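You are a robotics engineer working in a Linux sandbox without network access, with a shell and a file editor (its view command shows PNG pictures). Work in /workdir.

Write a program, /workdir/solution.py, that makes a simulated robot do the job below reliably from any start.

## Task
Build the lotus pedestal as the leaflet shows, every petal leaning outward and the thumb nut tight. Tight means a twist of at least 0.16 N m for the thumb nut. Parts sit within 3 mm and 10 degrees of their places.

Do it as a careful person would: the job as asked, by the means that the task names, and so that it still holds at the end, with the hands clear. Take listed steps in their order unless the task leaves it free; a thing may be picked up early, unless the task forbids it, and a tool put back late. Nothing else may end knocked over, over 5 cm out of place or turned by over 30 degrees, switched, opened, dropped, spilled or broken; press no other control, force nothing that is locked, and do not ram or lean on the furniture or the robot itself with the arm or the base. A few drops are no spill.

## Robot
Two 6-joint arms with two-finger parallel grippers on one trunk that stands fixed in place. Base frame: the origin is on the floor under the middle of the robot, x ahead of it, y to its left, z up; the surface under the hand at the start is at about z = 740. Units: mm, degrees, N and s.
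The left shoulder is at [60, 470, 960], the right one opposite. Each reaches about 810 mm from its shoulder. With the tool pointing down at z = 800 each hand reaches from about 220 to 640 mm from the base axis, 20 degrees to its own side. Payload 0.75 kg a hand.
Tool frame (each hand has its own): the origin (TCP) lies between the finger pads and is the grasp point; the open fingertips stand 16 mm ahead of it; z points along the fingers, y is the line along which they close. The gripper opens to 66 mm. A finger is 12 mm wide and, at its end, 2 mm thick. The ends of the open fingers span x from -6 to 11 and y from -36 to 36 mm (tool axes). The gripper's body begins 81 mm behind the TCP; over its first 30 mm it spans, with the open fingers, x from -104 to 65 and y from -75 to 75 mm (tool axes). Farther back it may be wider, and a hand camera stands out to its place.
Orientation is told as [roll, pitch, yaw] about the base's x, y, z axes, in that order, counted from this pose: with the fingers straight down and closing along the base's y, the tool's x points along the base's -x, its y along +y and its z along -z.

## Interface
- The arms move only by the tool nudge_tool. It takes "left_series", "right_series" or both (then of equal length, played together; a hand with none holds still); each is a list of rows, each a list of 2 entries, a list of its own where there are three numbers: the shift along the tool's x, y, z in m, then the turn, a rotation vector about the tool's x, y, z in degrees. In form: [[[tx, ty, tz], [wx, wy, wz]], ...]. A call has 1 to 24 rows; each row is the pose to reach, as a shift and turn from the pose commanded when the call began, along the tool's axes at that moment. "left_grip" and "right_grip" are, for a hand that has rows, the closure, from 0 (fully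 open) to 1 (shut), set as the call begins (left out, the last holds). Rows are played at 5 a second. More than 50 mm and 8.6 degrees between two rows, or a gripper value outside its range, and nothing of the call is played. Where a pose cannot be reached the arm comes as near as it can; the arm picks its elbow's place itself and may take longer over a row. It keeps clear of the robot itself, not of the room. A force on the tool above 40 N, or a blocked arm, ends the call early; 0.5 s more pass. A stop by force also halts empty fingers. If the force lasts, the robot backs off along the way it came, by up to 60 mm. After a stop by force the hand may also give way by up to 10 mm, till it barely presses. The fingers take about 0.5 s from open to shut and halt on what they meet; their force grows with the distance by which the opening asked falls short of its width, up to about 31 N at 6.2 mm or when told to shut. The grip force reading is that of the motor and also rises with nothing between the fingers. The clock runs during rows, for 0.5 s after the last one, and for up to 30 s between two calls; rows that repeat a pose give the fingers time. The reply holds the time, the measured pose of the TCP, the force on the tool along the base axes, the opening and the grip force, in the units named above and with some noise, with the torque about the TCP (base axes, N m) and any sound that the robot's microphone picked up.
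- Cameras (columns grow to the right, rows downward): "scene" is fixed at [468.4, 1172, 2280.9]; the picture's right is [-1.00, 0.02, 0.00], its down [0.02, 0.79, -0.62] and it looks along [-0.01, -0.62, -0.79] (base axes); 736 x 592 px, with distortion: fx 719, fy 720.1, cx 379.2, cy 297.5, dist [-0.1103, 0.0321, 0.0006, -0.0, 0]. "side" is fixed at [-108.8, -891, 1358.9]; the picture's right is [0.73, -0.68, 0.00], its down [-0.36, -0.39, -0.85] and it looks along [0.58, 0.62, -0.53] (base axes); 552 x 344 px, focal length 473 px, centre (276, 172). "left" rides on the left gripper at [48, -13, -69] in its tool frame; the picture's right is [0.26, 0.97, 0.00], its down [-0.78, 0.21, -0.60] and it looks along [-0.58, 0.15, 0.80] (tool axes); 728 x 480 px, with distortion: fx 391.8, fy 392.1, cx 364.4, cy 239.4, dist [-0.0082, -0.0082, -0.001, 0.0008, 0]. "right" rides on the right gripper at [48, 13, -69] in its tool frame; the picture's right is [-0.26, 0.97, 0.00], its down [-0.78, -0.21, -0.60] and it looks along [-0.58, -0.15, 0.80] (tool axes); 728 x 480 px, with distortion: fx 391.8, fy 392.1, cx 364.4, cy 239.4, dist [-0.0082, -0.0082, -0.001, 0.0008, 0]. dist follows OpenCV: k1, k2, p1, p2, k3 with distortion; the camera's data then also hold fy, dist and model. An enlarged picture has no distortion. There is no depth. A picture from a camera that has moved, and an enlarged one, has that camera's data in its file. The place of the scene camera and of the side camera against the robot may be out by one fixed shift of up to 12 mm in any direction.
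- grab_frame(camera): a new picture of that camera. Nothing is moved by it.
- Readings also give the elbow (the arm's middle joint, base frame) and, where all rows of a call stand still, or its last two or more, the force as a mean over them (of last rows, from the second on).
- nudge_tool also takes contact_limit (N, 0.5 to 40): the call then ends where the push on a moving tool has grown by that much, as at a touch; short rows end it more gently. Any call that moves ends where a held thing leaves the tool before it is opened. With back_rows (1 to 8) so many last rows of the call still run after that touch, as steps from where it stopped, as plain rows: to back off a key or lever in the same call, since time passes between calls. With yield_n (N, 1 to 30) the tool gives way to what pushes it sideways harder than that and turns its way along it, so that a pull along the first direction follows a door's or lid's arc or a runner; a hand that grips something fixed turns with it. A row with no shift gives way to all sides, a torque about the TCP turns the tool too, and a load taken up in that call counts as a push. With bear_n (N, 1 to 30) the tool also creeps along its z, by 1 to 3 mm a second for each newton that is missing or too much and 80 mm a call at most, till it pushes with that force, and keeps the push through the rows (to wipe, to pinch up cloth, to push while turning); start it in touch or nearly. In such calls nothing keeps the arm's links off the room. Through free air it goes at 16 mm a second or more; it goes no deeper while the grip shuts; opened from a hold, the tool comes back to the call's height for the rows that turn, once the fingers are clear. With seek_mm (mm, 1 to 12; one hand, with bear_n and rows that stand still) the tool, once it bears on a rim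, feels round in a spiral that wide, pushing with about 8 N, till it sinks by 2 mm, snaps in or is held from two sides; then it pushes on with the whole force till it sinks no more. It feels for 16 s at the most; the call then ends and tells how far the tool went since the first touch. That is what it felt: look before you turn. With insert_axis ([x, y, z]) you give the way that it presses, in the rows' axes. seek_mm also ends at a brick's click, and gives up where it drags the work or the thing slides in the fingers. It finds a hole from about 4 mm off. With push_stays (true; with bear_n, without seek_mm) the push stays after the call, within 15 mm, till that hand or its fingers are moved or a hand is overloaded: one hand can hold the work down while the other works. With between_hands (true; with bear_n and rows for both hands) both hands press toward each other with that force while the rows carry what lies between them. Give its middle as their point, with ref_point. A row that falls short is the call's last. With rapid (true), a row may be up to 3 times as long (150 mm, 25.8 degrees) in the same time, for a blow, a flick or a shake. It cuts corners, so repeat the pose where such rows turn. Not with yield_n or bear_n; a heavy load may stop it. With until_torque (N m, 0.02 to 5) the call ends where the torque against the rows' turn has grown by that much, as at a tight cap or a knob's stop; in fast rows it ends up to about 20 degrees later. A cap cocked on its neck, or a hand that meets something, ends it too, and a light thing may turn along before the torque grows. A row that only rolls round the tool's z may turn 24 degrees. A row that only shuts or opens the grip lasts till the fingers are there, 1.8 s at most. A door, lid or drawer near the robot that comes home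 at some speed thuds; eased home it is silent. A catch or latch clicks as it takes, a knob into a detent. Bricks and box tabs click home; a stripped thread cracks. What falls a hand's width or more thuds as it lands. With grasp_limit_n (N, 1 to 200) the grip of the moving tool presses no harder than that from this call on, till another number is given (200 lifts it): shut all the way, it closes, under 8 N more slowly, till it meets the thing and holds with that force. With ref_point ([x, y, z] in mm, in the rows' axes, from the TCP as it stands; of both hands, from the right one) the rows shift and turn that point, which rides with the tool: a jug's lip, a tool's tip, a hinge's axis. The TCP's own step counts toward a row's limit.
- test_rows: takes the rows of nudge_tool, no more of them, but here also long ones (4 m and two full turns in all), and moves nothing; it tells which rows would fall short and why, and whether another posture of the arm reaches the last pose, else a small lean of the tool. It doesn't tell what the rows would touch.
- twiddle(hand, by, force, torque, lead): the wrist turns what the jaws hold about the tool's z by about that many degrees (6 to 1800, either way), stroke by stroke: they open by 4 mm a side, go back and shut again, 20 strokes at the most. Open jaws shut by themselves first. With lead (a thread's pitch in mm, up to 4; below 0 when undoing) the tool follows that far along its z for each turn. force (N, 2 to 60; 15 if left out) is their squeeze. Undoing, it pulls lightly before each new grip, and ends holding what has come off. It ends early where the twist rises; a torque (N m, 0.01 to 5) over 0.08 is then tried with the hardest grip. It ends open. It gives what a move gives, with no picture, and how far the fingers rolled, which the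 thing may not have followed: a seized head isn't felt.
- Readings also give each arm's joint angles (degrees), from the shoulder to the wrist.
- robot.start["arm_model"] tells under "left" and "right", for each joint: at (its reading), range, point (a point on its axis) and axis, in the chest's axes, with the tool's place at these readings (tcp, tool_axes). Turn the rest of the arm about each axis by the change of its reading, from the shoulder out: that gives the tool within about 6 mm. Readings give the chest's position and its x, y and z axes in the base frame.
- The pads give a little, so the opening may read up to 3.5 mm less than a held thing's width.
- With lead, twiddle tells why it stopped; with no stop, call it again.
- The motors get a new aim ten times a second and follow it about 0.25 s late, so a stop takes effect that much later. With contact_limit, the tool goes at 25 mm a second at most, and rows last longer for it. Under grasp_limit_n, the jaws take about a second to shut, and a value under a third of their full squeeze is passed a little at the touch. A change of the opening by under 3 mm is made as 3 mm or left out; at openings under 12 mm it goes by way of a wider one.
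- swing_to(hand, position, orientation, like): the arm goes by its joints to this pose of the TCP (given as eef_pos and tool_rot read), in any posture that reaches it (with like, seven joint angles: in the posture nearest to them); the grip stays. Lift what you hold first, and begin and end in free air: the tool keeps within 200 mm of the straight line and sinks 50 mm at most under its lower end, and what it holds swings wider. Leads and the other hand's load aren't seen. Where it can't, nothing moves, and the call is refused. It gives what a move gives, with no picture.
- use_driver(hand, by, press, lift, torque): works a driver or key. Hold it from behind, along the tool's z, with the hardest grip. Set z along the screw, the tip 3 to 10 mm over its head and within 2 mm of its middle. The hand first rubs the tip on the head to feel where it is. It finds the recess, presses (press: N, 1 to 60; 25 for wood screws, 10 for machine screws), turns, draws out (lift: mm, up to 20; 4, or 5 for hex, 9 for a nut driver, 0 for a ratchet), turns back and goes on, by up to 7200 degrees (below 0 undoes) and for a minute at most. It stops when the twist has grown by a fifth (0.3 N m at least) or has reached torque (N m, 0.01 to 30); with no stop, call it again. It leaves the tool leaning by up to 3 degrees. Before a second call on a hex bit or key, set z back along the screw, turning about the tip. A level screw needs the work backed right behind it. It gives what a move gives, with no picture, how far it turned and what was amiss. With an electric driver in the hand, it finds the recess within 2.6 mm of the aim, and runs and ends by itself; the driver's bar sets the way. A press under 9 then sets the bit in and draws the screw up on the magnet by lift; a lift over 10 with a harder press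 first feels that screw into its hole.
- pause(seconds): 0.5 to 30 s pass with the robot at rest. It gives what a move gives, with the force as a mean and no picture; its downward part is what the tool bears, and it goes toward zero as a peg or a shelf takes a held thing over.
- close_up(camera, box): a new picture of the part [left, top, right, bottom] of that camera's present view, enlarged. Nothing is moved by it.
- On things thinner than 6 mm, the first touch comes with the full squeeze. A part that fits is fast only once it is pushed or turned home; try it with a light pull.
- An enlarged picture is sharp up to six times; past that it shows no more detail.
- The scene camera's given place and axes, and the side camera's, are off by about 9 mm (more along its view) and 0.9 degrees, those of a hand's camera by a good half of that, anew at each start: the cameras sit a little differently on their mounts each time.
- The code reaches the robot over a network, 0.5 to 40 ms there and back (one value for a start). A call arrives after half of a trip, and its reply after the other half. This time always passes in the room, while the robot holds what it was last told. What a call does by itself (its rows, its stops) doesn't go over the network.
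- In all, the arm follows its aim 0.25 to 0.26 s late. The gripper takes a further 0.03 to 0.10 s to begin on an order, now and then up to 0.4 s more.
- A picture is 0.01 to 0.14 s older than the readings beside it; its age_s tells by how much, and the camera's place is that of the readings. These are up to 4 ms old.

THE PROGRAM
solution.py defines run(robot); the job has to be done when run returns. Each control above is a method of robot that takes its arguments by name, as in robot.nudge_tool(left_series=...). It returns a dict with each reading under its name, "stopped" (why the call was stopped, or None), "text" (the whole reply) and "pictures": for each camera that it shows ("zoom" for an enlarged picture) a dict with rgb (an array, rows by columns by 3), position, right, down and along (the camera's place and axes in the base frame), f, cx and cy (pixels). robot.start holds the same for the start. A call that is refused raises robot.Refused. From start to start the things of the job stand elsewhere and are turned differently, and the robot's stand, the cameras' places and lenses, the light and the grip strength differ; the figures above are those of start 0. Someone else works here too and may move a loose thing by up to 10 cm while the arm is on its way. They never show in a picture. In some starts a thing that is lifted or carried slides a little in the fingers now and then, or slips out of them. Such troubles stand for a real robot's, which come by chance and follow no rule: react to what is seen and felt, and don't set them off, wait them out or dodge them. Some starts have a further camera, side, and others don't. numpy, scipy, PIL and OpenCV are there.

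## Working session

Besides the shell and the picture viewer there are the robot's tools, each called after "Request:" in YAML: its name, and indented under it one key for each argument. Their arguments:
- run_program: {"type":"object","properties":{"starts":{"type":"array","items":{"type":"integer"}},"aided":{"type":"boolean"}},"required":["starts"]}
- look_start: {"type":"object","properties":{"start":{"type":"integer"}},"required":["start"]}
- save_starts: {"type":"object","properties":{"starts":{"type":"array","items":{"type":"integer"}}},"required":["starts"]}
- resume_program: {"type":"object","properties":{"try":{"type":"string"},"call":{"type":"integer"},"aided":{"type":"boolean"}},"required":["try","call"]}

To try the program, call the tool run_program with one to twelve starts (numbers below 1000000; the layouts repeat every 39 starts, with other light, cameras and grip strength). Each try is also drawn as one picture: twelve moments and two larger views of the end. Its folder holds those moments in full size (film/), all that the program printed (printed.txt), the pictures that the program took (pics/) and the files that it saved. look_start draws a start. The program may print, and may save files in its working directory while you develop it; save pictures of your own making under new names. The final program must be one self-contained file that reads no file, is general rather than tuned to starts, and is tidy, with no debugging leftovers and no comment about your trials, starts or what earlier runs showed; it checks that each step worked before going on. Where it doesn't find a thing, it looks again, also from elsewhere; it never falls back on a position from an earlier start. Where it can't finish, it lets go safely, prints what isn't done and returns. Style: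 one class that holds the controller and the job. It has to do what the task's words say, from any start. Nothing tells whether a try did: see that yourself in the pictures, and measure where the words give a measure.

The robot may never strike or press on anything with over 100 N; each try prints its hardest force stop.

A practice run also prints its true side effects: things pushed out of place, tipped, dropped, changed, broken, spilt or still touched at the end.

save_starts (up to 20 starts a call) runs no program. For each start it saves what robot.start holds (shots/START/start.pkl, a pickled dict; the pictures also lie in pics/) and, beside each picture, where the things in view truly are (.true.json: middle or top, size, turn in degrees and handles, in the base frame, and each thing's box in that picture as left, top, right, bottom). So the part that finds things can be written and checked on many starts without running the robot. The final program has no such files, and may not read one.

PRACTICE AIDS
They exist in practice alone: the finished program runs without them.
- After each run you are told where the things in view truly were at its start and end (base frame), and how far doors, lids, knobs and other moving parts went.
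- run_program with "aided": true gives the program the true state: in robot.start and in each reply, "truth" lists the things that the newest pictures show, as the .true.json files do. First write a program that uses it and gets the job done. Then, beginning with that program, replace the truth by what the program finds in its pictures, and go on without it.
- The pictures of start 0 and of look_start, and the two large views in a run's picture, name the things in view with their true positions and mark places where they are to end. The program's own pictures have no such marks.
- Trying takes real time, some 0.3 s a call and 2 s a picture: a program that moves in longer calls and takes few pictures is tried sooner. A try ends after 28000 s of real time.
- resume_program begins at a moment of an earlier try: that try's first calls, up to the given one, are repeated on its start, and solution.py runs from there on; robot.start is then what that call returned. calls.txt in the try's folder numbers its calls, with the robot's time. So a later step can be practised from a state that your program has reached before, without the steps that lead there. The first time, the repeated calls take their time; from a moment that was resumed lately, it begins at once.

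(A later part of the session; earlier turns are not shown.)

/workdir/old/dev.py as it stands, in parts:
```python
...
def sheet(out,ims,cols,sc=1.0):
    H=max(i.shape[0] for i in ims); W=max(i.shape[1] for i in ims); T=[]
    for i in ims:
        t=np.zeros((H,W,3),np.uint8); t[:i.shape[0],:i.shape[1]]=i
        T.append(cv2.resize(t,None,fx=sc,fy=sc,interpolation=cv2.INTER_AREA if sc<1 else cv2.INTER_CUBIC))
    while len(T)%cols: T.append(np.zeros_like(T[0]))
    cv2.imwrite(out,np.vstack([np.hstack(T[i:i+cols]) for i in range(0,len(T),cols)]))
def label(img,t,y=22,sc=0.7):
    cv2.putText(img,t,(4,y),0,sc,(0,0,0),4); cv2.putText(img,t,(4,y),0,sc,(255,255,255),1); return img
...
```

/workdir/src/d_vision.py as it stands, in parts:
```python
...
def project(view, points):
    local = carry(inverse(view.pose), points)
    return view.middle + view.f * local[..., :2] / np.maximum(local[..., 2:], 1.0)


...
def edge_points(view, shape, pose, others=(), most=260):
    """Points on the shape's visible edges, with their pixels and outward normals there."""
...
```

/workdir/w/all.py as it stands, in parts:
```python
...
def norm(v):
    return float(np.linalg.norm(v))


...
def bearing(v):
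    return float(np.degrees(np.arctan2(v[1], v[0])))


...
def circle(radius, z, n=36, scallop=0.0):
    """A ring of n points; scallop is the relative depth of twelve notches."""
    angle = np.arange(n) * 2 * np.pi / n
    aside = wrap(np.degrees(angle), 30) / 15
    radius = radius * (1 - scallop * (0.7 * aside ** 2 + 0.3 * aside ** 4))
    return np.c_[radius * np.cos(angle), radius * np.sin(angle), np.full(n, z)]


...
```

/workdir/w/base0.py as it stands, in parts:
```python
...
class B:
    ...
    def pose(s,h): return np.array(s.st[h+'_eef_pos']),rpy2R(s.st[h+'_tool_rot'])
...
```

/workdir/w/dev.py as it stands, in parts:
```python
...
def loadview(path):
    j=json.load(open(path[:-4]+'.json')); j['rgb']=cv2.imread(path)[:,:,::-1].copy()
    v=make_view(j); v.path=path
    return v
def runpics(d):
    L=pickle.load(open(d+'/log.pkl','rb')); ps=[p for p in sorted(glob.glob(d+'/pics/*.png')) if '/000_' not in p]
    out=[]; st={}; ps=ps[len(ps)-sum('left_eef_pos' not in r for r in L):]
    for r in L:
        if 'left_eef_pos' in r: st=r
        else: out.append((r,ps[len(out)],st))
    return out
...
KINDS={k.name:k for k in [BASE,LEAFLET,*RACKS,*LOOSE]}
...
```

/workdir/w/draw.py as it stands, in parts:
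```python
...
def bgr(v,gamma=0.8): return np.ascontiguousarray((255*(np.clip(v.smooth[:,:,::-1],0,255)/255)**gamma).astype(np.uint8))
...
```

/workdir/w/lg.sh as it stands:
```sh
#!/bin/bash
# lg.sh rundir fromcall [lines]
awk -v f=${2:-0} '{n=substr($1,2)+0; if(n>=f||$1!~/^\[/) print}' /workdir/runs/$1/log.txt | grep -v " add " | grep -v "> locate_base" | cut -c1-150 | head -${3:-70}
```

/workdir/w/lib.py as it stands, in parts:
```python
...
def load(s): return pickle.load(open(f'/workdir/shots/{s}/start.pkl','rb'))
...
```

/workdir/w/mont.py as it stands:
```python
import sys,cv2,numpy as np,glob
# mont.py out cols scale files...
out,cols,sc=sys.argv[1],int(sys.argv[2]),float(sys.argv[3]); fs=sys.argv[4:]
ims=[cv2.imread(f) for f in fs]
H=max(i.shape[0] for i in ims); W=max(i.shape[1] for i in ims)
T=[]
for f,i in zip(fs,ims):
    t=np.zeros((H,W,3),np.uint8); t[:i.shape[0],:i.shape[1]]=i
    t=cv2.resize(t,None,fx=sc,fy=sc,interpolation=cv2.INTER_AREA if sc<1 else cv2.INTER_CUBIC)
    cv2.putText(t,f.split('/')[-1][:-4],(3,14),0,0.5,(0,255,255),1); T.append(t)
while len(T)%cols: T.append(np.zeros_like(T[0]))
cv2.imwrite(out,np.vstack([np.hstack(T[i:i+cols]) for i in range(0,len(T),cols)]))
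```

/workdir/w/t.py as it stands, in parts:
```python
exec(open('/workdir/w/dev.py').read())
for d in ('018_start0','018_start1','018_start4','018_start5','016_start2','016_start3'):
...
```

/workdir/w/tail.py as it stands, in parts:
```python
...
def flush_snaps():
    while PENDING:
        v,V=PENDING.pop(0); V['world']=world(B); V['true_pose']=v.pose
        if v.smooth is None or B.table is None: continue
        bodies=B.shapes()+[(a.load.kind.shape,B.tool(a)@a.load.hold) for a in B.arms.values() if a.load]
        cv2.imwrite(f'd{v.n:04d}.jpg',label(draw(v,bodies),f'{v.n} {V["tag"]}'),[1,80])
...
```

```bash
cd /workdir; sort -k2 -n /tmp/mem.log | tail -1; cat > w/errs.sh <<'EOF'
#!/bin/bash
# errs.sh runprefix : exceptions and stops, runs of the same message merged
for d in /workdir/runs/$1*; do echo "== $(basename $d)"; grep -h "!!\|SKIP\|SOUND\|STOPPED\|> drag\|> lay_down" $d/log.txt | sed -E "s/ [0-9]+s\] +/ /; s/^\[//; s/RuntimeError\(.//; s/.\)$//; s/!! //; s/STOPPED nudge_tool stopped in row [0-9]+ //; s/; the commanded.*//; s/ (left|right) .*@.*//; s/the //g; s/large petal/LP/; s/small petal/SP/" | awk '{n=$1; $1=""; if($0==p){c++} else {if(p!="") printf "%s%s%s; ", f, p, (c>1?" x"c:""); p=$0; f=n; c=1}} END{printf "%s%s%s\n", f, p, (c>1?" x"c:"")}' | cut -c1-${2:-1100}; done
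EOF
bash w/errs.sh 024 1000
```

```text
11:19:07 1753 4.83 21
== 024_start0
247 insert LP missed its slot x5; 498 insert no slot is within reach x3; 502 SKIP LP; 502 > lay_down right; 595 insert SP missed its slot; 603 insert base isn't where it was x5; 873 take SP isn't where it was x6; 945 take grip on seed pod failed; 949 inspect seed pod isn't where it was; 1064 (right hand): torque grew by amount asked
== 024_start11
168 (right hand): held thing left tool; 168 SOUND heard: thud; 170 put_on_post wide petal ring slipped; 281 insert LP missed its slot x3; 329 insert LP isn't seen in jaws x4; 356 SKIP LP; 356 > lay_down right; 409 put_on_post stamen collar isn't seen in jaws x5; 549 > lay_down right x2; 708 insert SP isn't seen in jaws x5; 744 SKIP SP; 744 > lay_down left; 844 (right hand): torque grew by amount asked
== 024_start12
223 insert LP missed its slot x3; 298 insert LP isn't seen in jaws x4; 322 SKIP LP; 322 > lay_down right; 524 > drag x2; 652 take grip on SP failed; 656 > drag; 665 > lay_down right; 789 (right hand): torque grew by amount asked; 823 (right hand): held thing left tool
== 024_start15
239 insert LP missed its slot; 418 > drag x2; 439 inspect LP isn't where it was; 443 > drag; 452 inspect LP isn't where it was; 508 > lay_down left; 512 SOUND heard: thud, thud x2; 517 inspect LP isn't where it was x2; 589 search_for no LP is to be seen; 627 inspect LP isn't where it was x4; 741 SKIP LP; 883 > drag; 919 insert SP isn't seen in jaws; 1034 > drag; 1034 fetch SP can be neither gripped nor drawn out; 1038 > drag; 1038 fetch SP can be neither gripped nor drawn out; 1042 > drag; 1042 fetch SP can be neither gripped nor drawn out; 1046 > drag; 1046 fetch SP can be neither gripped nor drawn out; 1050 > drag; 1050 fetch SP can be neither gripped nor drawn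 out; 1054 > drag; 1054 fetch SP can be neither gripped nor drawn out; 1058 > drag; 1058 fetch SP can be neither gripped nor drawn out; 1062 > drag; 1062 fetch SP can be neither gripped nor drawn out; 1066 > drag; 1066 fetch SP can be neither gripped nor drawn out; 1066 SKIP SP; 1143 (right hand): torque grew by amount asked x5
== 024_start2
223 insert LP missed its slot; 231 insert LP isn't seen in jaws; 366 take LP isn't where it was; 412 > drag; 422 inspect LP isn't where it was; 432 > lay_down left; 436 SOUND heard: thud, thud; 437 SOUND heard: thud; 441 inspect LP isn't where it was; 443 > drag; 453 inspect LP isn't where it was; 455 > drag x2; 469 SKIP LP; 509 put_on_post stamen collar isn't seen in jaws x4; 551 > lay_down right x2; 707 > drag; 716 inspect SP isn't where it was; 818 > drag; 828 inspect SP isn't where it was; 941 sight_nut thumb nut isn't on stud; 975 search_for no thumb nut is to be seen; 1014 > drag; 1024 inspect thumb nut isn't where it was x4; 1138 search_for no thumb nut is to be seen; 1159 inspect thumb nut isn't where it was; 1194 search_for no thumb nut is to be seen x23; 1963 inspect thumb nut isn't where it was; 1998 search_for no thumb nut is to be seen; 2036 inspect thumb nut isn't where it was; 2070 search_for no thumb nut is to be seen x5; 2227 inspect thumb nut isn't where it was; 2261 
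== 024_start3
248 insert LP missed its slot; 474 > drag; 483 inspect LP isn't where it was; 503 > drag; 512 inspect LP isn't where it was; 531 > drag; 541 inspect LP isn't where it was; 561 > drag; 572 inspect LP isn't where it was; 574 > drag; 579 SKIP LP; 621 put_on_post stamen collar isn't seen in jaws; 716 arrange_base can't get a look at base x9; 716 SKIP SP; 716 arrange_base can't get a look at base; 757 set_on_stud thumb nut isn't seen in jaws x3; 788 (right hand): torque grew by amount asked x4; 866 (right hand): held thing left tool; 872 straddle no way to thumb nut; 896 (right hand): held thing left tool
== 024_start5
103 inspect ribbed bead isn't where it was x2; 293 take LP isn't where it was; 302 (right hand): arm was blocked; 321 (left hand): held thing left tool; 321 take LP slipped; 341 fetch no slot can be brought within reach x7; 395 SKIP LP; 409 > lay_down left x4; 483 take grip on narrow petal ring failed
== 024_start6
283 insert no slot is within reach x7; 295 SKIP LP; 295 > lay_down right; 341 put_on_post stamen collar isn't seen in jaws; 498 > lay_down right; 540 insert SP missed its slot; 575 > drag x2; 585 fetch SP can be neither gripped nor drawn out; 589 inspect SP isn't where it was; 591 > drag; 601 inspect SP isn't where it was; 603 > drag; 612 inspect SP isn't where it was; 614 > drag; 623 inspect SP isn't where it was; 623 SKIP SP; 630 take seed pod isn't where it was; 634 inspect seed pod isn't where it was; 675 set_on_stud thumb nut isn't seen in jaws; 745 (right hand): held thing left tool
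== 024_start7
100 take ribbed bead isn't where it was x3; 243 insert LP missed its slot; 316 take LP isn't where it was; 340 insert no slot is within reach x6; 350 SKIP LP; 350 > lay_down right; 445 insert SP missed its slot; 471 > lay_down right; 641 insert SP missed its slot; 676 > drag x3; 705 inspect SP isn't where it was; 707 > drag; 716 inspect SP isn't where it was; 718 > drag; 738 (right hand): held thing left tool; 738 SOUND heard: thud; 741 hand_over SP slipped; 741 SKIP SP; 786 set_on_stud thumb nut isn't seen in jaws; 848 (right hand): torque grew by amount asked x2
== 024_start9
200 inspect LP isn't where it was; 356 > drag; 380 inspect LP isn't where it was; 458 > drag; 467 inspect LP isn't where it was; 487 > drag; 496 inspect LP isn't where it was; 500 > drag; 509 inspect LP isn't where it was; 513 > drag; 524 inspect LP isn't where it was; 528 > drag; 534 SKIP LP; 579 put_on_post stamen collar isn't seen in jaws x8; 621 > lay_down right
```

```bash
cd /workdir && bash w/lg.sh 024_start12 196 60 | grep -v "settle\|grip " | cut -c1-120 | head -40; ls runs/024_start12/d02[0-3]*.jpg | xargs -n1 basename | tr '\n' ' '
```

```text
[201 315s]  measure_load right -> 0.85 [-2.1 -3.5 -7.8 4.5 -0.6 1.8]
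[201 315s] > insert right
[209 328s]  true_view view207 -> 0.85
[209 328s]  true_view view209 -> 0.78
[209 328s]  true_view view207 -> 0.89
[209 328s]  true_view view209 -> 0.81
[209 328s]  measure_load right -> 0.77 [-0.5 0.9 -0.3 -1.5 -0.1 -1.5]
[220 339s]  peck right -> [-0.7 -1.1 -0.0]
[221 341s]  lower right -> 0.76
[222 341s]  true_view view222 -> 0.83
[222 341s]  measure_load right -> 0.76 [-1.4 -4.5 0.1 0.7 -0.7 -3.8]
[223 342s]  !! insert RuntimeError('the large petal missed its slot')
[223 342s] > insert right
[231 353s]  true_view view229 -> 0.85
[231 353s]  true_view view231 -> 0.83
[231 353s]  true_view view229 -> 0.85
[231 353s]  true_view view231 -> 0.82
[231 353s]  measure_load right -> 0.75 [1.8 5.6 -0.0 -0.5 3.1 3.1]
[253 377s]  peck right -> [-1.1 -1.9 -0.0]
[254 378s]  lower right -> 0.28
[255 378s]  true_view view255 -> 0.83
[255 378s]  measure_load right -> 0.74 [-1.2 -4.4 0.9 0.7 -3.2 -3.0]
[256 380s]  !! insert RuntimeError('the large petal missed its slot')
[256 380s] > insert right
[264 391s]  true_view view262 -> 0.85
[264 391s]  true_view view264 -> 0.84
[264 391s]  true_view view262 -> 0.84
[264 391s]  true_view view264 -> 0.87
[264 391s]  measure_load right -> 0.51 [0.1 1.8 -0.9 -1.2 1.4 3.8]
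[288 419s]  peck right -> None
[289 419s]  true_view view289 -> 0.85
[289 419s]  measure_load right -> 0.74 [-0.9 -1.6 -0.1 1.9 -1.0 -3.2]
[290 420s]  !! insert RuntimeError('the large petal missed its slot')
[290 420s] > insert right
[298 431s]  true_view view296 -> 0.89
[298 431s]  true_view view298 -> 0.78
[298 431s]  true_view view296 -> 0.89
[298 431s]  true_view view298 -> 0.80
d0201.jpg d0203.jpg d0207.jpg d0209.jpg d0222.jpg d0225.jpg d0229.jpg d0231.jpg 
```

```bash
cd /workdir/runs/024_start12 && python3 ../../w/mont.py /tmp/m.png 3 0.68 d0201.jpg d0207.jpg d0209.jpg d0222.jpg d0255.jpg d0298.jpg
```

```text
(no output)
```

View /tmp/m.png

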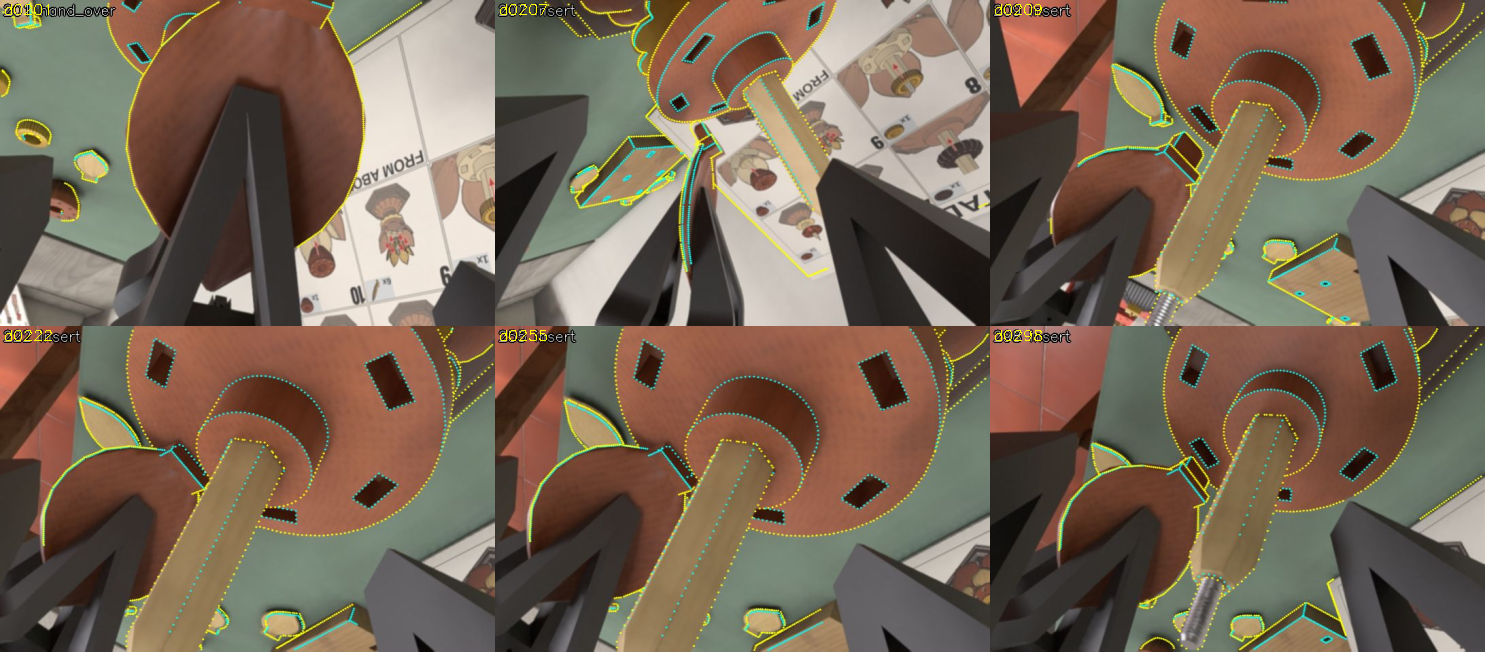

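```bash
cd /workdir && cat w/dev.py | head -70; cat w/draw.py
```

```text
import sys,json,pickle,glob,time,os
for f in sorted(glob.glob('/workdir/src/[a-z]_*.py')): pass
exec(compile(''.join(open(f).read() for f in sorted(glob.glob('/workdir/src/[a-z]_*.py'))),'/workdir/w/all.py','exec'))
open('/workdir/w/all.py','w').write(''.join(open(f).read() for f in sorted(glob.glob('/workdir/src/[a-z]_*.py'))))
exec(open('/workdir/w/draw.py').read())
def loadview(path):
    j=json.load(open(path[:-4]+'.json')); j['rgb']=cv2.imread(path)[:,:,::-1].copy()
    v=make_view(j); v.path=path
    return v
def runpics(d):
    L=pickle.load(open(d+'/log.pkl','rb')); ps=[p for p in sorted(glob.glob(d+'/pics/*.png')) if '/000_' not in p]
    out=[]; st={}; ps=ps[len(ps)-sum('left_eef_pos' not in r for r in L):]
    for r in L:
        if 'left_eef_pos' in r: st=r
        else: out.append((r,ps[len(out)],st))
    return out
def fitdims(make,par,sig,items,tint=None,rounds=(10,6,4,4,3),slack=(8,8,8,3,3,5),extra=None):
    """joint fit of shape parameters and poses; items=[view,pose,others]"""
    par=np.array(par,float); p0=par.copy(); sig=np.array(sig,float); n=len(par)
    E=[it[1].copy() for it in items]
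    for reach in rounds:
        D=[]; cache={}
        for it in items:
            v,pose,oth=it[:3]; key=tuple(it[3:])
            if key not in cache:
                S=make(par,*key); cache[key]=S,[(make(par+np.eye(n)[k]*0.01,*key).points-S.points)/0.01 for k in range(n)]
            S,dV=cache[key]
            m=edge_points(v,S,pose,oth,most=600); e,t=m.edges,m.part
            if len(t)<3: D.append((np.zeros((1,4)),np.zeros((1,4)),np.zeros((1,6)),np.zeros((1,n)))); continue
            off,w=edges_across(v,m,reach,tint); J=pixel_rates(v,m,pose[:3,3])
            Jp=np.array([(((d[e[:,0]]*(1-t)+d[e[:,1]]*t)@pose[:3,:3].T)*J[:,:3]).sum(1) for d in dV]).T
            D.append((off,w,J,Jp))
        x=np.zeros(n+6*len(items))
        for sg in np.geomspace(reach/2,max(reach/6,0.7),7):
            H=np.zeros((len(x),len(x))); g=np.zeros(len(x)); sup=[]
            H[:n,:n]=np.diag(1/sig**2); g[:n]=-(par+x[:n]-p0)/sig**2
            if extra is not None:
                r0=extra(par+x[:n]); A=np.array([(extra(par+x[:n]+np.eye(n)[k]*0.01)-r0)/0.01 for k in range(n)]).T
                H[:n,:n]+=A.T@A; g[:n]-=A.T@r0
            for i,(off,w,J,Jp) in enumerate(D):
                idx=np.r_[0:n,n+6*i:n+6*i+6]; A=np.c_[Jp,J]
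                miss=off-(A@x[idx])[:,None]; b=w*np.exp(-.5*(miss/sg)**2); sup.append((np.minimum(2*w,1)*np.exp(-.5*(miss/1.2)**2)).max(1).mean()); b/=b.sum(1,keepdims=True)+0.15
                tr=0.3/max(sg,1)**2
                H[np.ix_(idx,idx)]+=tr*(A.T*b.sum(1))@A; g[idx]+=tr*A.T@(b*miss).sum(1)
                k=idx[n:]; P=1/np.array(slack,float)**2; H[k,k]+=P; g[k]-=P*(step_between(E[i],items[i][1])+x[k])
            x+=np.linalg.solve(H,g)
        par+=x[:n]
        for i,it in enumerate(items): it[1]=moved(it[1],x[n+6*i:n+6*i+6])
    return par,np.sqrt(np.diag(np.linalg.inv(H))[:n]),np.array(sup)
def runviews(d,tag=None):
    D=pickle.load(open(d+'/views.pkl','rb')); byn={r['n']:p for r,p,st in runpics(d)}; out=[]
    for V in D['views']:
        if tag and V['tag']!=tag and not (isinstance(tag,tuple) and V['tag'] in tag): continue
        v=loadview(byn[V['n']]); v.pose=V['pose']; v.n=V['n']; v.side=V['side']; v.V=V; v.read=V['read']
        v.covers=[(FINGER_COVERS[sg],V['tools'][s]@shift(Y*sg*V['widths'][s]/2)) for s in (v.side,-v.side) for sg in (1,-1)]+[(PALM_COVERS[-v.side],V['tools'][-v.side])]
        out.append(v)
    return out
def ortho(views,z=740,x=(150,850),y=(-800,800),res=1.0):
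    xs=np.arange(x[1],x[0],-res); ys=np.arange(y[1],y[0],-res); G=np.dstack([*np.meshgrid(xs,ys,indexing='ij'),np.full((len(xs),len(ys)),z)])
    out=np.zeros(G.shape,np.uint8); best=np.full(G.shape[:2],-1.0)
    for v in views:
        p=project(v,G); m=np.full(v.size[::-1],255,np.uint8)
        for s,P in v.covers[:2]: cv2.fillConvexPoly(m,cv2.convexHull(np.clip(project(v,carry(P,s.points)),-5000,5000).astype(np.int32)),0)
        ok=cv2.remap(m,p.astype(np.float32),None,0)>0; d=v.pose[:3,3]-G; q=d[...,2]/np.linalg.norm(d,axis=2)*ok
        im=cv2.remap(bgr(v),p.astype(np.float32),None,1); k=(q>best)&ok; out[k]=im[k]; best[k]=q[k]
    for yy in range(y[0],y[1],100): cv2.line(out,(int((y[1]-yy)/res),0),(int((y[1]-yy)/res),8),(0,255,255)); cv2.putText(out,str(yy),(int((y[1]-yy)/res),20),0,.4,(0,255,255))
    for xx in range(x[0]+50,x[1],100): cv2.line(out,(0,int((x[1]-xx)/res)),(8,int((x[1]-xx)/res)),(0,255,255)); cv2.putText(out,str(xx),(10,int((x[1]-xx)/res)),0,.4,(0,255,255))
    return out
KINDS={k.name:k for k in [BASE,LEAFLET,*RACKS,*LOOSE]}
def restore(b,W):
np.set_printoptions(precision=2,suppress=True,linewidth=160)
def bgr(v,gamma=0.8): return np.ascontiguousarray((255*(np.clip(v.smooth[:,:,::-1],0,255)/255)**gamma).astype(np.uint8))
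def draw(v,bodies,others=(),img=None,col=(0,255,255)):
    img=bgr(v) if img is None else img
    for i,(s,p) in enumerate(bodies):
        m=edge_points(v,s,p,[b for k,b in enumerate(bodies) if k!=i]+list(others),most=300)
        for u,r in zip(m.pixels,m.rim): cv2.circle(img,(int(u[0]*16),int(u[1]*16)),14,col if r else (255,255,0),-1,cv2.LINE_AA,4)
    return img
def sheet(out,ims,cols,sc=1.0):
    H=max(i.shape[0] for i in ims); W=max(i.shape[1] for i in ims); T=[]
    for i in ims:
        t=np.zeros((H,W,3),np.uint8); t[:i.shape[0],:i.shape[1]]=i
        T.append(cv2.resize(t,None,fx=sc,fy=sc,interpolation=cv2.INTER_AREA if sc<1 else cv2.INTER_CUBIC))
    while len(T)%cols: T.append(np.zeros_like(T[0]))
    cv2.imwrite(out,np.vstack([np.hstack(T[i:i+cols]) for i in range(0,len(T),cols)]))
def label(img,t,y=22,sc=0.7):
    cv2.putText(img,t,(4,y),0,sc,(0,0,0),4); cv2.putText(img,t,(4,y),0,sc,(255,255,255),1); return img
def things(r): t=r['truth']; return t['things'] if isinstance(t,dict) else t
```

```bash
cd /workdir && sed -n 70,120p w/dev.py; cat > w/crops.py <<'EOF'
# crops.py out run:n,n,... run:n ...  : raw crops about the held part's origin (model tenon drawn thinly), upright
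exec(open('/workdir/w/dev.py').read())
ims=[]; R=float(os.environ.get('R',32)); S=int(os.environ.get('S',370))
for a in sys.argv[2:]:
    d,ns=a.split(':'); d='/workdir/runs/'+d; D=pickle.load(open(d+'/views.pkl','rb')); byn={r['n']:p for r,p,st in runpics(d)}
    for n in map(int,ns.split(',')):
        V=[V for V in D['views'] if V['n']==n][0]; v=loadview(byn[n]); v.pose=V['true_pose']; W=V['world']
        L=[(KINDS[l[0]],V['tools'][s]@l[1]) for s,l in W['loads'].items()]
        c=L[0][1][:3,3] if L else [p for k,p,s in W['things'] if s is not None][-1][:3,3]
        u=project(v,c); up=project(v,c+Z*5)-u; sc=S/2/(R*v.f/norm(c-v.pose[:3,3])); ang=bearing(up)+90
        M=cv2.getRotationMatrix2D(tuple(map(float,u)),ang,sc); M[:,2]+=S/2-u
        im=cv2.warpAffine(bgr(v,0.55),M,(S,S),flags=cv2.INTER_CUBIC)
        for k,P in L:
            m=edge_points(v,k.shape,P,[],most=70)
            for q in m.pixels@M[:,:2].T+M[:,2]: cv2.circle(im,(int(q[0]),int(q[1])),1,(0,255,255),-1)
        ims.append(label(im,f'{d[-7:]} {n}',sc=0.5))
sheet(sys.argv[1],ims,int(os.environ.get('C',4)))
EOF
python3 w/crops.py /tmp/m.png 024_start12:207,209,222,255 024_start11:$(grep -B4 "missed its slot" runs/024_start11/log.txt | grep -o "view[0-9]*" | tr -d 'view' | head -2 | paste -sd,) 024_start0:$(grep -B4 "missed its slot" runs/024_start0/log.txt | grep -o "view[0-9]*" | tr -d 'view' | head -2 | paste -sd,)
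```

```text
def restore(b,W):
    b.things=[Record(kind=KINDS[n],pose=p,seat=s,failures=0) for n,p,s in W['things']]; b.base=b.all_of(BASE)[0]; b.table,b.table_size=W['table'],W['table_size']
    b.fixtures=[(WALL_SOLID,b.table),(PLATFORM_SOLID,np.eye(4))]
    for s,a in b.arms.items():
        vars(a).update(W['arms'][s]); l=W['loads'].get(s); a.load=l and Record(kind=KINDS[l[0]],hold=l[1],width=l[2],by_faces=l[3])
def offline(d,n=None,view=None,after=False):
    """a builder with the world of a checkpoint (or of a view) and no robot"""
    D=pickle.load(open('/workdir/runs/'+d+'/views.pkl','rb'))
    W=D['checks'][n if n is not None else max(D['checks'])] if view is None else [V for V in D['views'] if V['n']==view][0]['world' if after else 'before']
    st=pickle.load(open('/workdir/shots/0/start.pkl','rb'))
    b=LotusBuilder(Record(start=st,Refused=KeyError)); restore(b,W); return b
def body_name(b,body):
    for t in b.things:
        if t.kind.solid is body[0] and t.pose is body[1]: return t.kind.name
    return {id(WALL_SOLID):'wall',id(PLATFORM_SOLID):'platform',id(FOREARM_SOLID):'forearm',id(PALM_SOLIDS[1]):'palm',id(PALM_SOLIDS[-1]):'palm',id(FINGER_SOLIDS[1]):'finger',id(FINGER_SOLIDS[-1]):'finger'}.get(id(body[0]),'load')
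def gaps(b,arm,joints,below=30):
    return sorted((round(g,1),body_name(b,x),body_name(b,o)) for x in b.arm_bodies(arm,joints) for o in b.obstacles(arm) for g in [gap_between(x,o,below)] if g<below)Traceback (most recent call last):
  File "/workdir/w/crops.py", line 6, in <module>
    for n in map(int,ns.split(',')):
             ~~~^^^^^^^^^^^^^^^^^^^
ValueError: invalid literal for int() with base 10: ''
```

View /tmp/m.png

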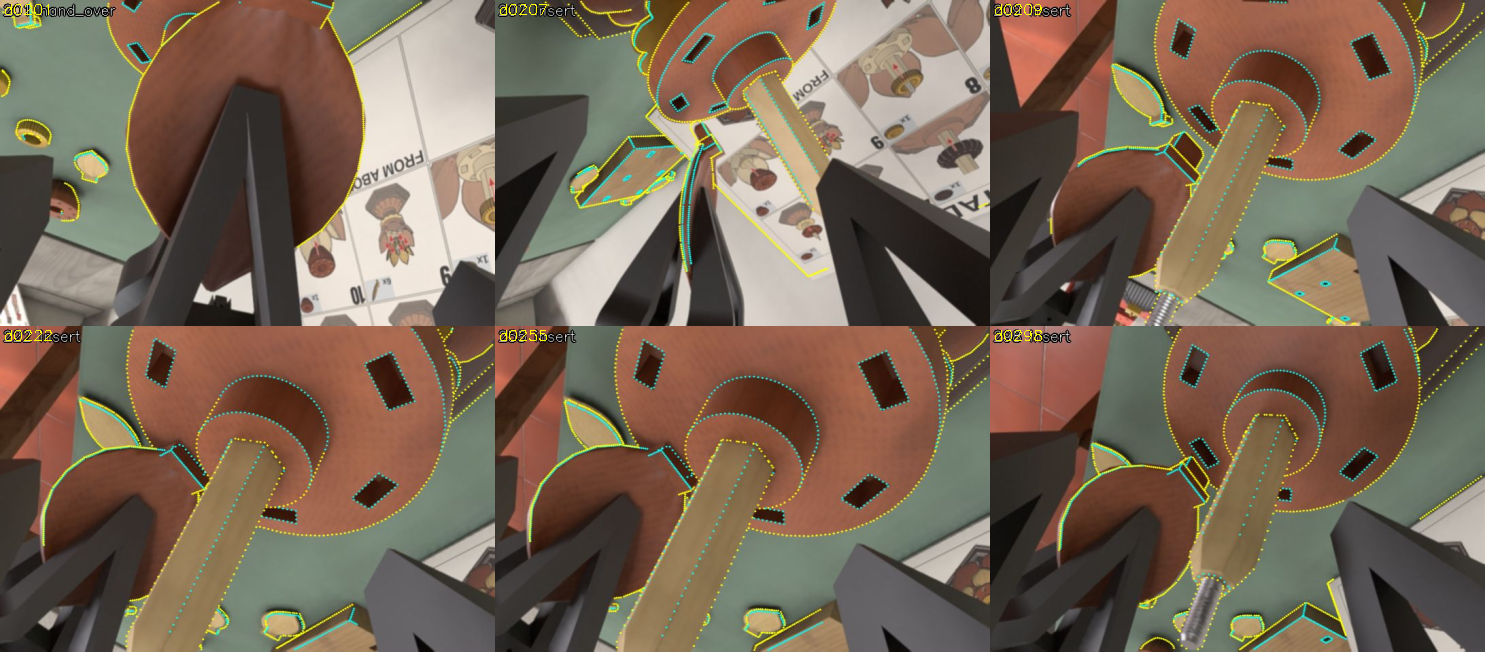

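```bash
cd /workdir; ls; wc -l src/*.py; cat w/build.sh; cat w/x6.py; cat w/tail.py
```

```text
__pycache__
old
pics
runs
shots
solution.py
src
start0
w
   129 src/a_geom.py
   139 src/b_mesh.py
   217 src/c_parts.py
   316 src/d_vision.py
    64 src/e_arm.py
   353 src/f_control.py
    86 src/g_calib.py
   155 src/h_find.py
   193 src/i_handle.py
   229 src/j_stack.py
   212 src/k_petal.py
   120 src/l_nut.py
   101 src/m_job.py
  2314 total
#!/bin/bash
# build.sh experiment.py
cd /workdir; cat src/[a-z]_*.py w/tail.py $1 > solution.py; python3 -m py_compile solution.py
PATIENCE=9
_roll=LotusBuilder.roll
def roll(self,arm,place,angle,*a,**k):
    ok=_roll(self,arm,place,angle,*a,**k)
    note('roll',angle,ok,'q6',arm.read[5],'M',arm.moment,'w',arm.width,'err',self.tool(arm)[:3,3]-place,'yaw',bearing(self.base.pose[:2,0]))
    return ok
LotusBuilder.roll=roll
_fit_all=LotusBuilder.fit_all
def fit_all(self,kind):
    try: _fit_all(self,kind)
    except RuntimeError as e:
        if not is_one_of(kind,PETALS): raise
        print('skip',kind.name,len(self.built(kind)),e); note('SKIP',kind.name)
        for arm in self.arms.values():
            if arm.load: self.lay_down(arm)
LotusBuilder.fit_all=fit_all
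def experiment(b):
    b.build(); CHECK[SPY.n]=world(b)


# ======================= development harness
import pickle, time, sys, os, traceback
exec(open('/workdir/w/draw.py').read())
class Spy:
    def __init__(s,robot): s.r=robot; s.start=robot.start; s.Refused=robot.Refused; s.log=[]; s.n=0; s.last=robot.start; s.truth=robot.start.get('truth'); s.t0=time.time()
    def __getattr__(s,name):
        def call(**kw):
            if name not in('grab_frame','close_up'): flush_snaps()
            s.n+=1; r=getattr(s.r,name)(**kw); e={k:v for k,v in r.items() if k not in('pictures','truth')}; e['call']=name; e['n']=s.n
            e['kw']={k:(v if 'series' not in k else len(v)) for k,v in kw.items()}; s.log.append(e)
            if 'time_s' in r: s.last=r
            if 'truth' in r: s.truth=r['truth']
            if r.get('stopped'): note('STOPPED',name,r['stopped'])
            for line in r.get('text','').split('\n'):
                if 'out of reach' in line: note('SHORT',line[-110:])
            for line in r.get('text','').split('\n'):
                if 'sound' in line or 'heard' in line: note('SOUND',line)
            return r
        return call
LOG=open('log.txt','w'); SPY=None; VIEWS=[]; PENDING=[]; B=None; STACKN=[]; KINDS={k.name:k for k in [BASE,LEAFLET,*RACKS,*LOOSE]}
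def short(x):
    if isinstance(x,(float,np.floating)): return f'{x:.2f}'
    if isinstance(x,np.ndarray): return short(np.r_[x[:3,3],turn_of(x)]) if x.shape==(4,4) else '['+' '.join(f'{v:.1f}' for v in x.ravel()[:8])+']'
    if isinstance(x,Record):
        if hasattr(x,'smooth'): return f'view{getattr(x,"n","")}'
        if hasattr(x,'name'): return x.name
        if hasattr(x,'kind') and hasattr(x,'pose'): return f'{getattr(x.kind,"name","")}@{short(x.pose[:3,3])}'
        return '{'+' '.join(f'{k}={short(v)}' for k,v in vars(x).items() if k in('style','cost','room','drop','width','opening'))+'}'
    if isinstance(x,(list,tuple)): return '('+','.join(short(v) for v in x[:6])+')'
    return str(x)
def note(*a):
    print(f"[{SPY.n} {SPY.last['time_s']:.0f}s]"+' '*len(STACKN),*[short(x) for x in a],file=LOG,flush=True)
def world(b):
    return dict(things=[(t.kind.name,t.pose,t.seat) for t in b.things],loads={s:(a.load.kind.name,a.load.hold,a.load.width,a.load.by_faces) for s,a in b.arms.items() if a.load},table=b.table,table_size=b.table_size,
                arms={s:{k:v for k,v in vars(a).items() if k not in('lens','load')} for s,a in b.arms.items()})
def flush_snaps():
    while PENDING:
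        v,V=PENDING.pop(0); V['world']=world(B); V['true_pose']=v.pose
        if v.smooth is None or B.table is None: continue
        bodies=B.shapes()+[(a.load.kind.shape,B.tool(a)@a.load.hold) for a in B.arms.values() if a.load]
        cv2.imwrite(f'd{v.n:04d}.jpg',label(draw(v,bodies),f'{v.n} {V["tag"]}'),[1,80])
_look=LotusBuilder.look
def look(self,arm,*a,**k):
    v=_look(self,arm,*a,**k); v.n=SPY.n
    V=dict(n=SPY.n,side=arm.side,read=arm.read,pose=v.pose,reported=v.reported,f=v.f,middle=v.middle,tools={s:self.tool(x) for s,x in self.arms.items()},widths={s:x.width for s,x in self.arms.items()},truth=SPY.truth,tag=STACKN[-1] if STACKN else None,before=world(self))
    VIEWS.append(V); PENDING.append((v,V))
    return v
LotusBuilder.look=look
_play=LotusBuilder.play
def play(self,aims,*a,**k):
    r=_play(self,aims,*a,**k); SPY.log[-1]['aim']={s:a.aim.copy() for s,a in self.arms.items()}; SPY.log[-1]['read']={s:a.read.copy() for s,a in self.arms.items()}; SPY.log[-1]['tag']=STACKN[-1] if STACKN else None
    return r
LotusBuilder.play=play
def traced(name,enter):
    f=getattr(LotusBuilder,name)
    def g(self,*a,**k):
        if enter: note('>',name,*a[:3]); STACKN.append(name)
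        t0=time.process_time(); h=[x.load.hold for x in a[:1] if name=='measure_load' and x.load]
        try: r=f(self,*a,**k)
        except Exception as e:
            if not getattr(e,'told',0): note('!!',name,repr(e)); e.told=1; flush_snaps()
            raise
        finally:
            if enter: STACKN.pop()
        dt=time.process_time()-t0
        if not enter: note(name,*[x for x in a[:1] if isinstance(x,Record)],'->',r,*([step_between(h[0],a[0].load.hold)] if h and a[0].load else []),*([f'cpu {dt:.0f}'] if dt>3 else []))
        return r
    setattr(LotusBuilder,name,g)
for n in 'calibrate tour_base survey search_for inspect take lay_down drag put_on_post confirm_seated arrange_base shift_base hand_over insert confirm_petal set_on_stud turn_nut straddle tighten fetch locate_base'.split():
    if hasattr(LotusBuilder,n): traced(n,True)
for n in 'plan_hub_grasp plan_petal_grasp measure_load true_view lower peck settle grip meeting add identify_afresh sight_nut'.split(): traced(n,False)
_advance=LotusBuilder.advance; CHECK={}
def advance(self,kind):
    CHECK[SPY.n]=world(self); dump(self)
    return _advance(self,kind)
LotusBuilder.advance=advance
def dump(b):
    pickle.dump(SPY.log,open('log.pkl','wb')); pickle.dump(dict(views=VIEWS,checks=CHECK,cal={s:(a.offsets,a.mount) for s,a in b.arms.items()}),open('views.pkl','wb'))
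def restore(b,W):
    b.things=[Record(kind=KINDS[n],pose=p,seat=s,failures=0) for n,p,s in W['things']]; b.base=b.all_of(BASE)[0]; b.table,b.table_size=W['table'],W['table_size']
    b.fixtures=[(WALL_SOLID,b.table),(PLATFORM_SOLID,np.eye(4))]
    for s,a in b.arms.items():
        vars(a).update({k:v for k,v in W['arms'][s].items() if k not in('read','width')}); l=W['loads'].get(s); a.load=l and Record(kind=KINDS[l[0]],hold=l[1],width=l[2],by_faces=l[3])
def run(robot):
    global SPY,B
    SPY=Spy(robot)
    if 'arm_model' not in robot.start or robot.start.get('time_s',1)>0:
        SPY.start=SPY.last=dict(robot.pause(seconds=0.5)); SPY.start['pictures']={c:pickle.load(open('/workdir/shots/0/start.pkl','rb'))['pictures'][c] for c in('left','right')}
    B=b=LotusBuilder(SPY)
    try: experiment(b)
    except RuntimeError as e: print('gave up:',e)
    except Exception: print(traceback.format_exc()[-500:]); note(traceback.format_exc())
    flush_snaps(); dump(b)
    print('built',len(b.built())-1,'calls',SPY.n,'sim',SPY.last['time_s'],'real',round(time.time()-SPY.t0),'cpu',round(time.process_time()))
```

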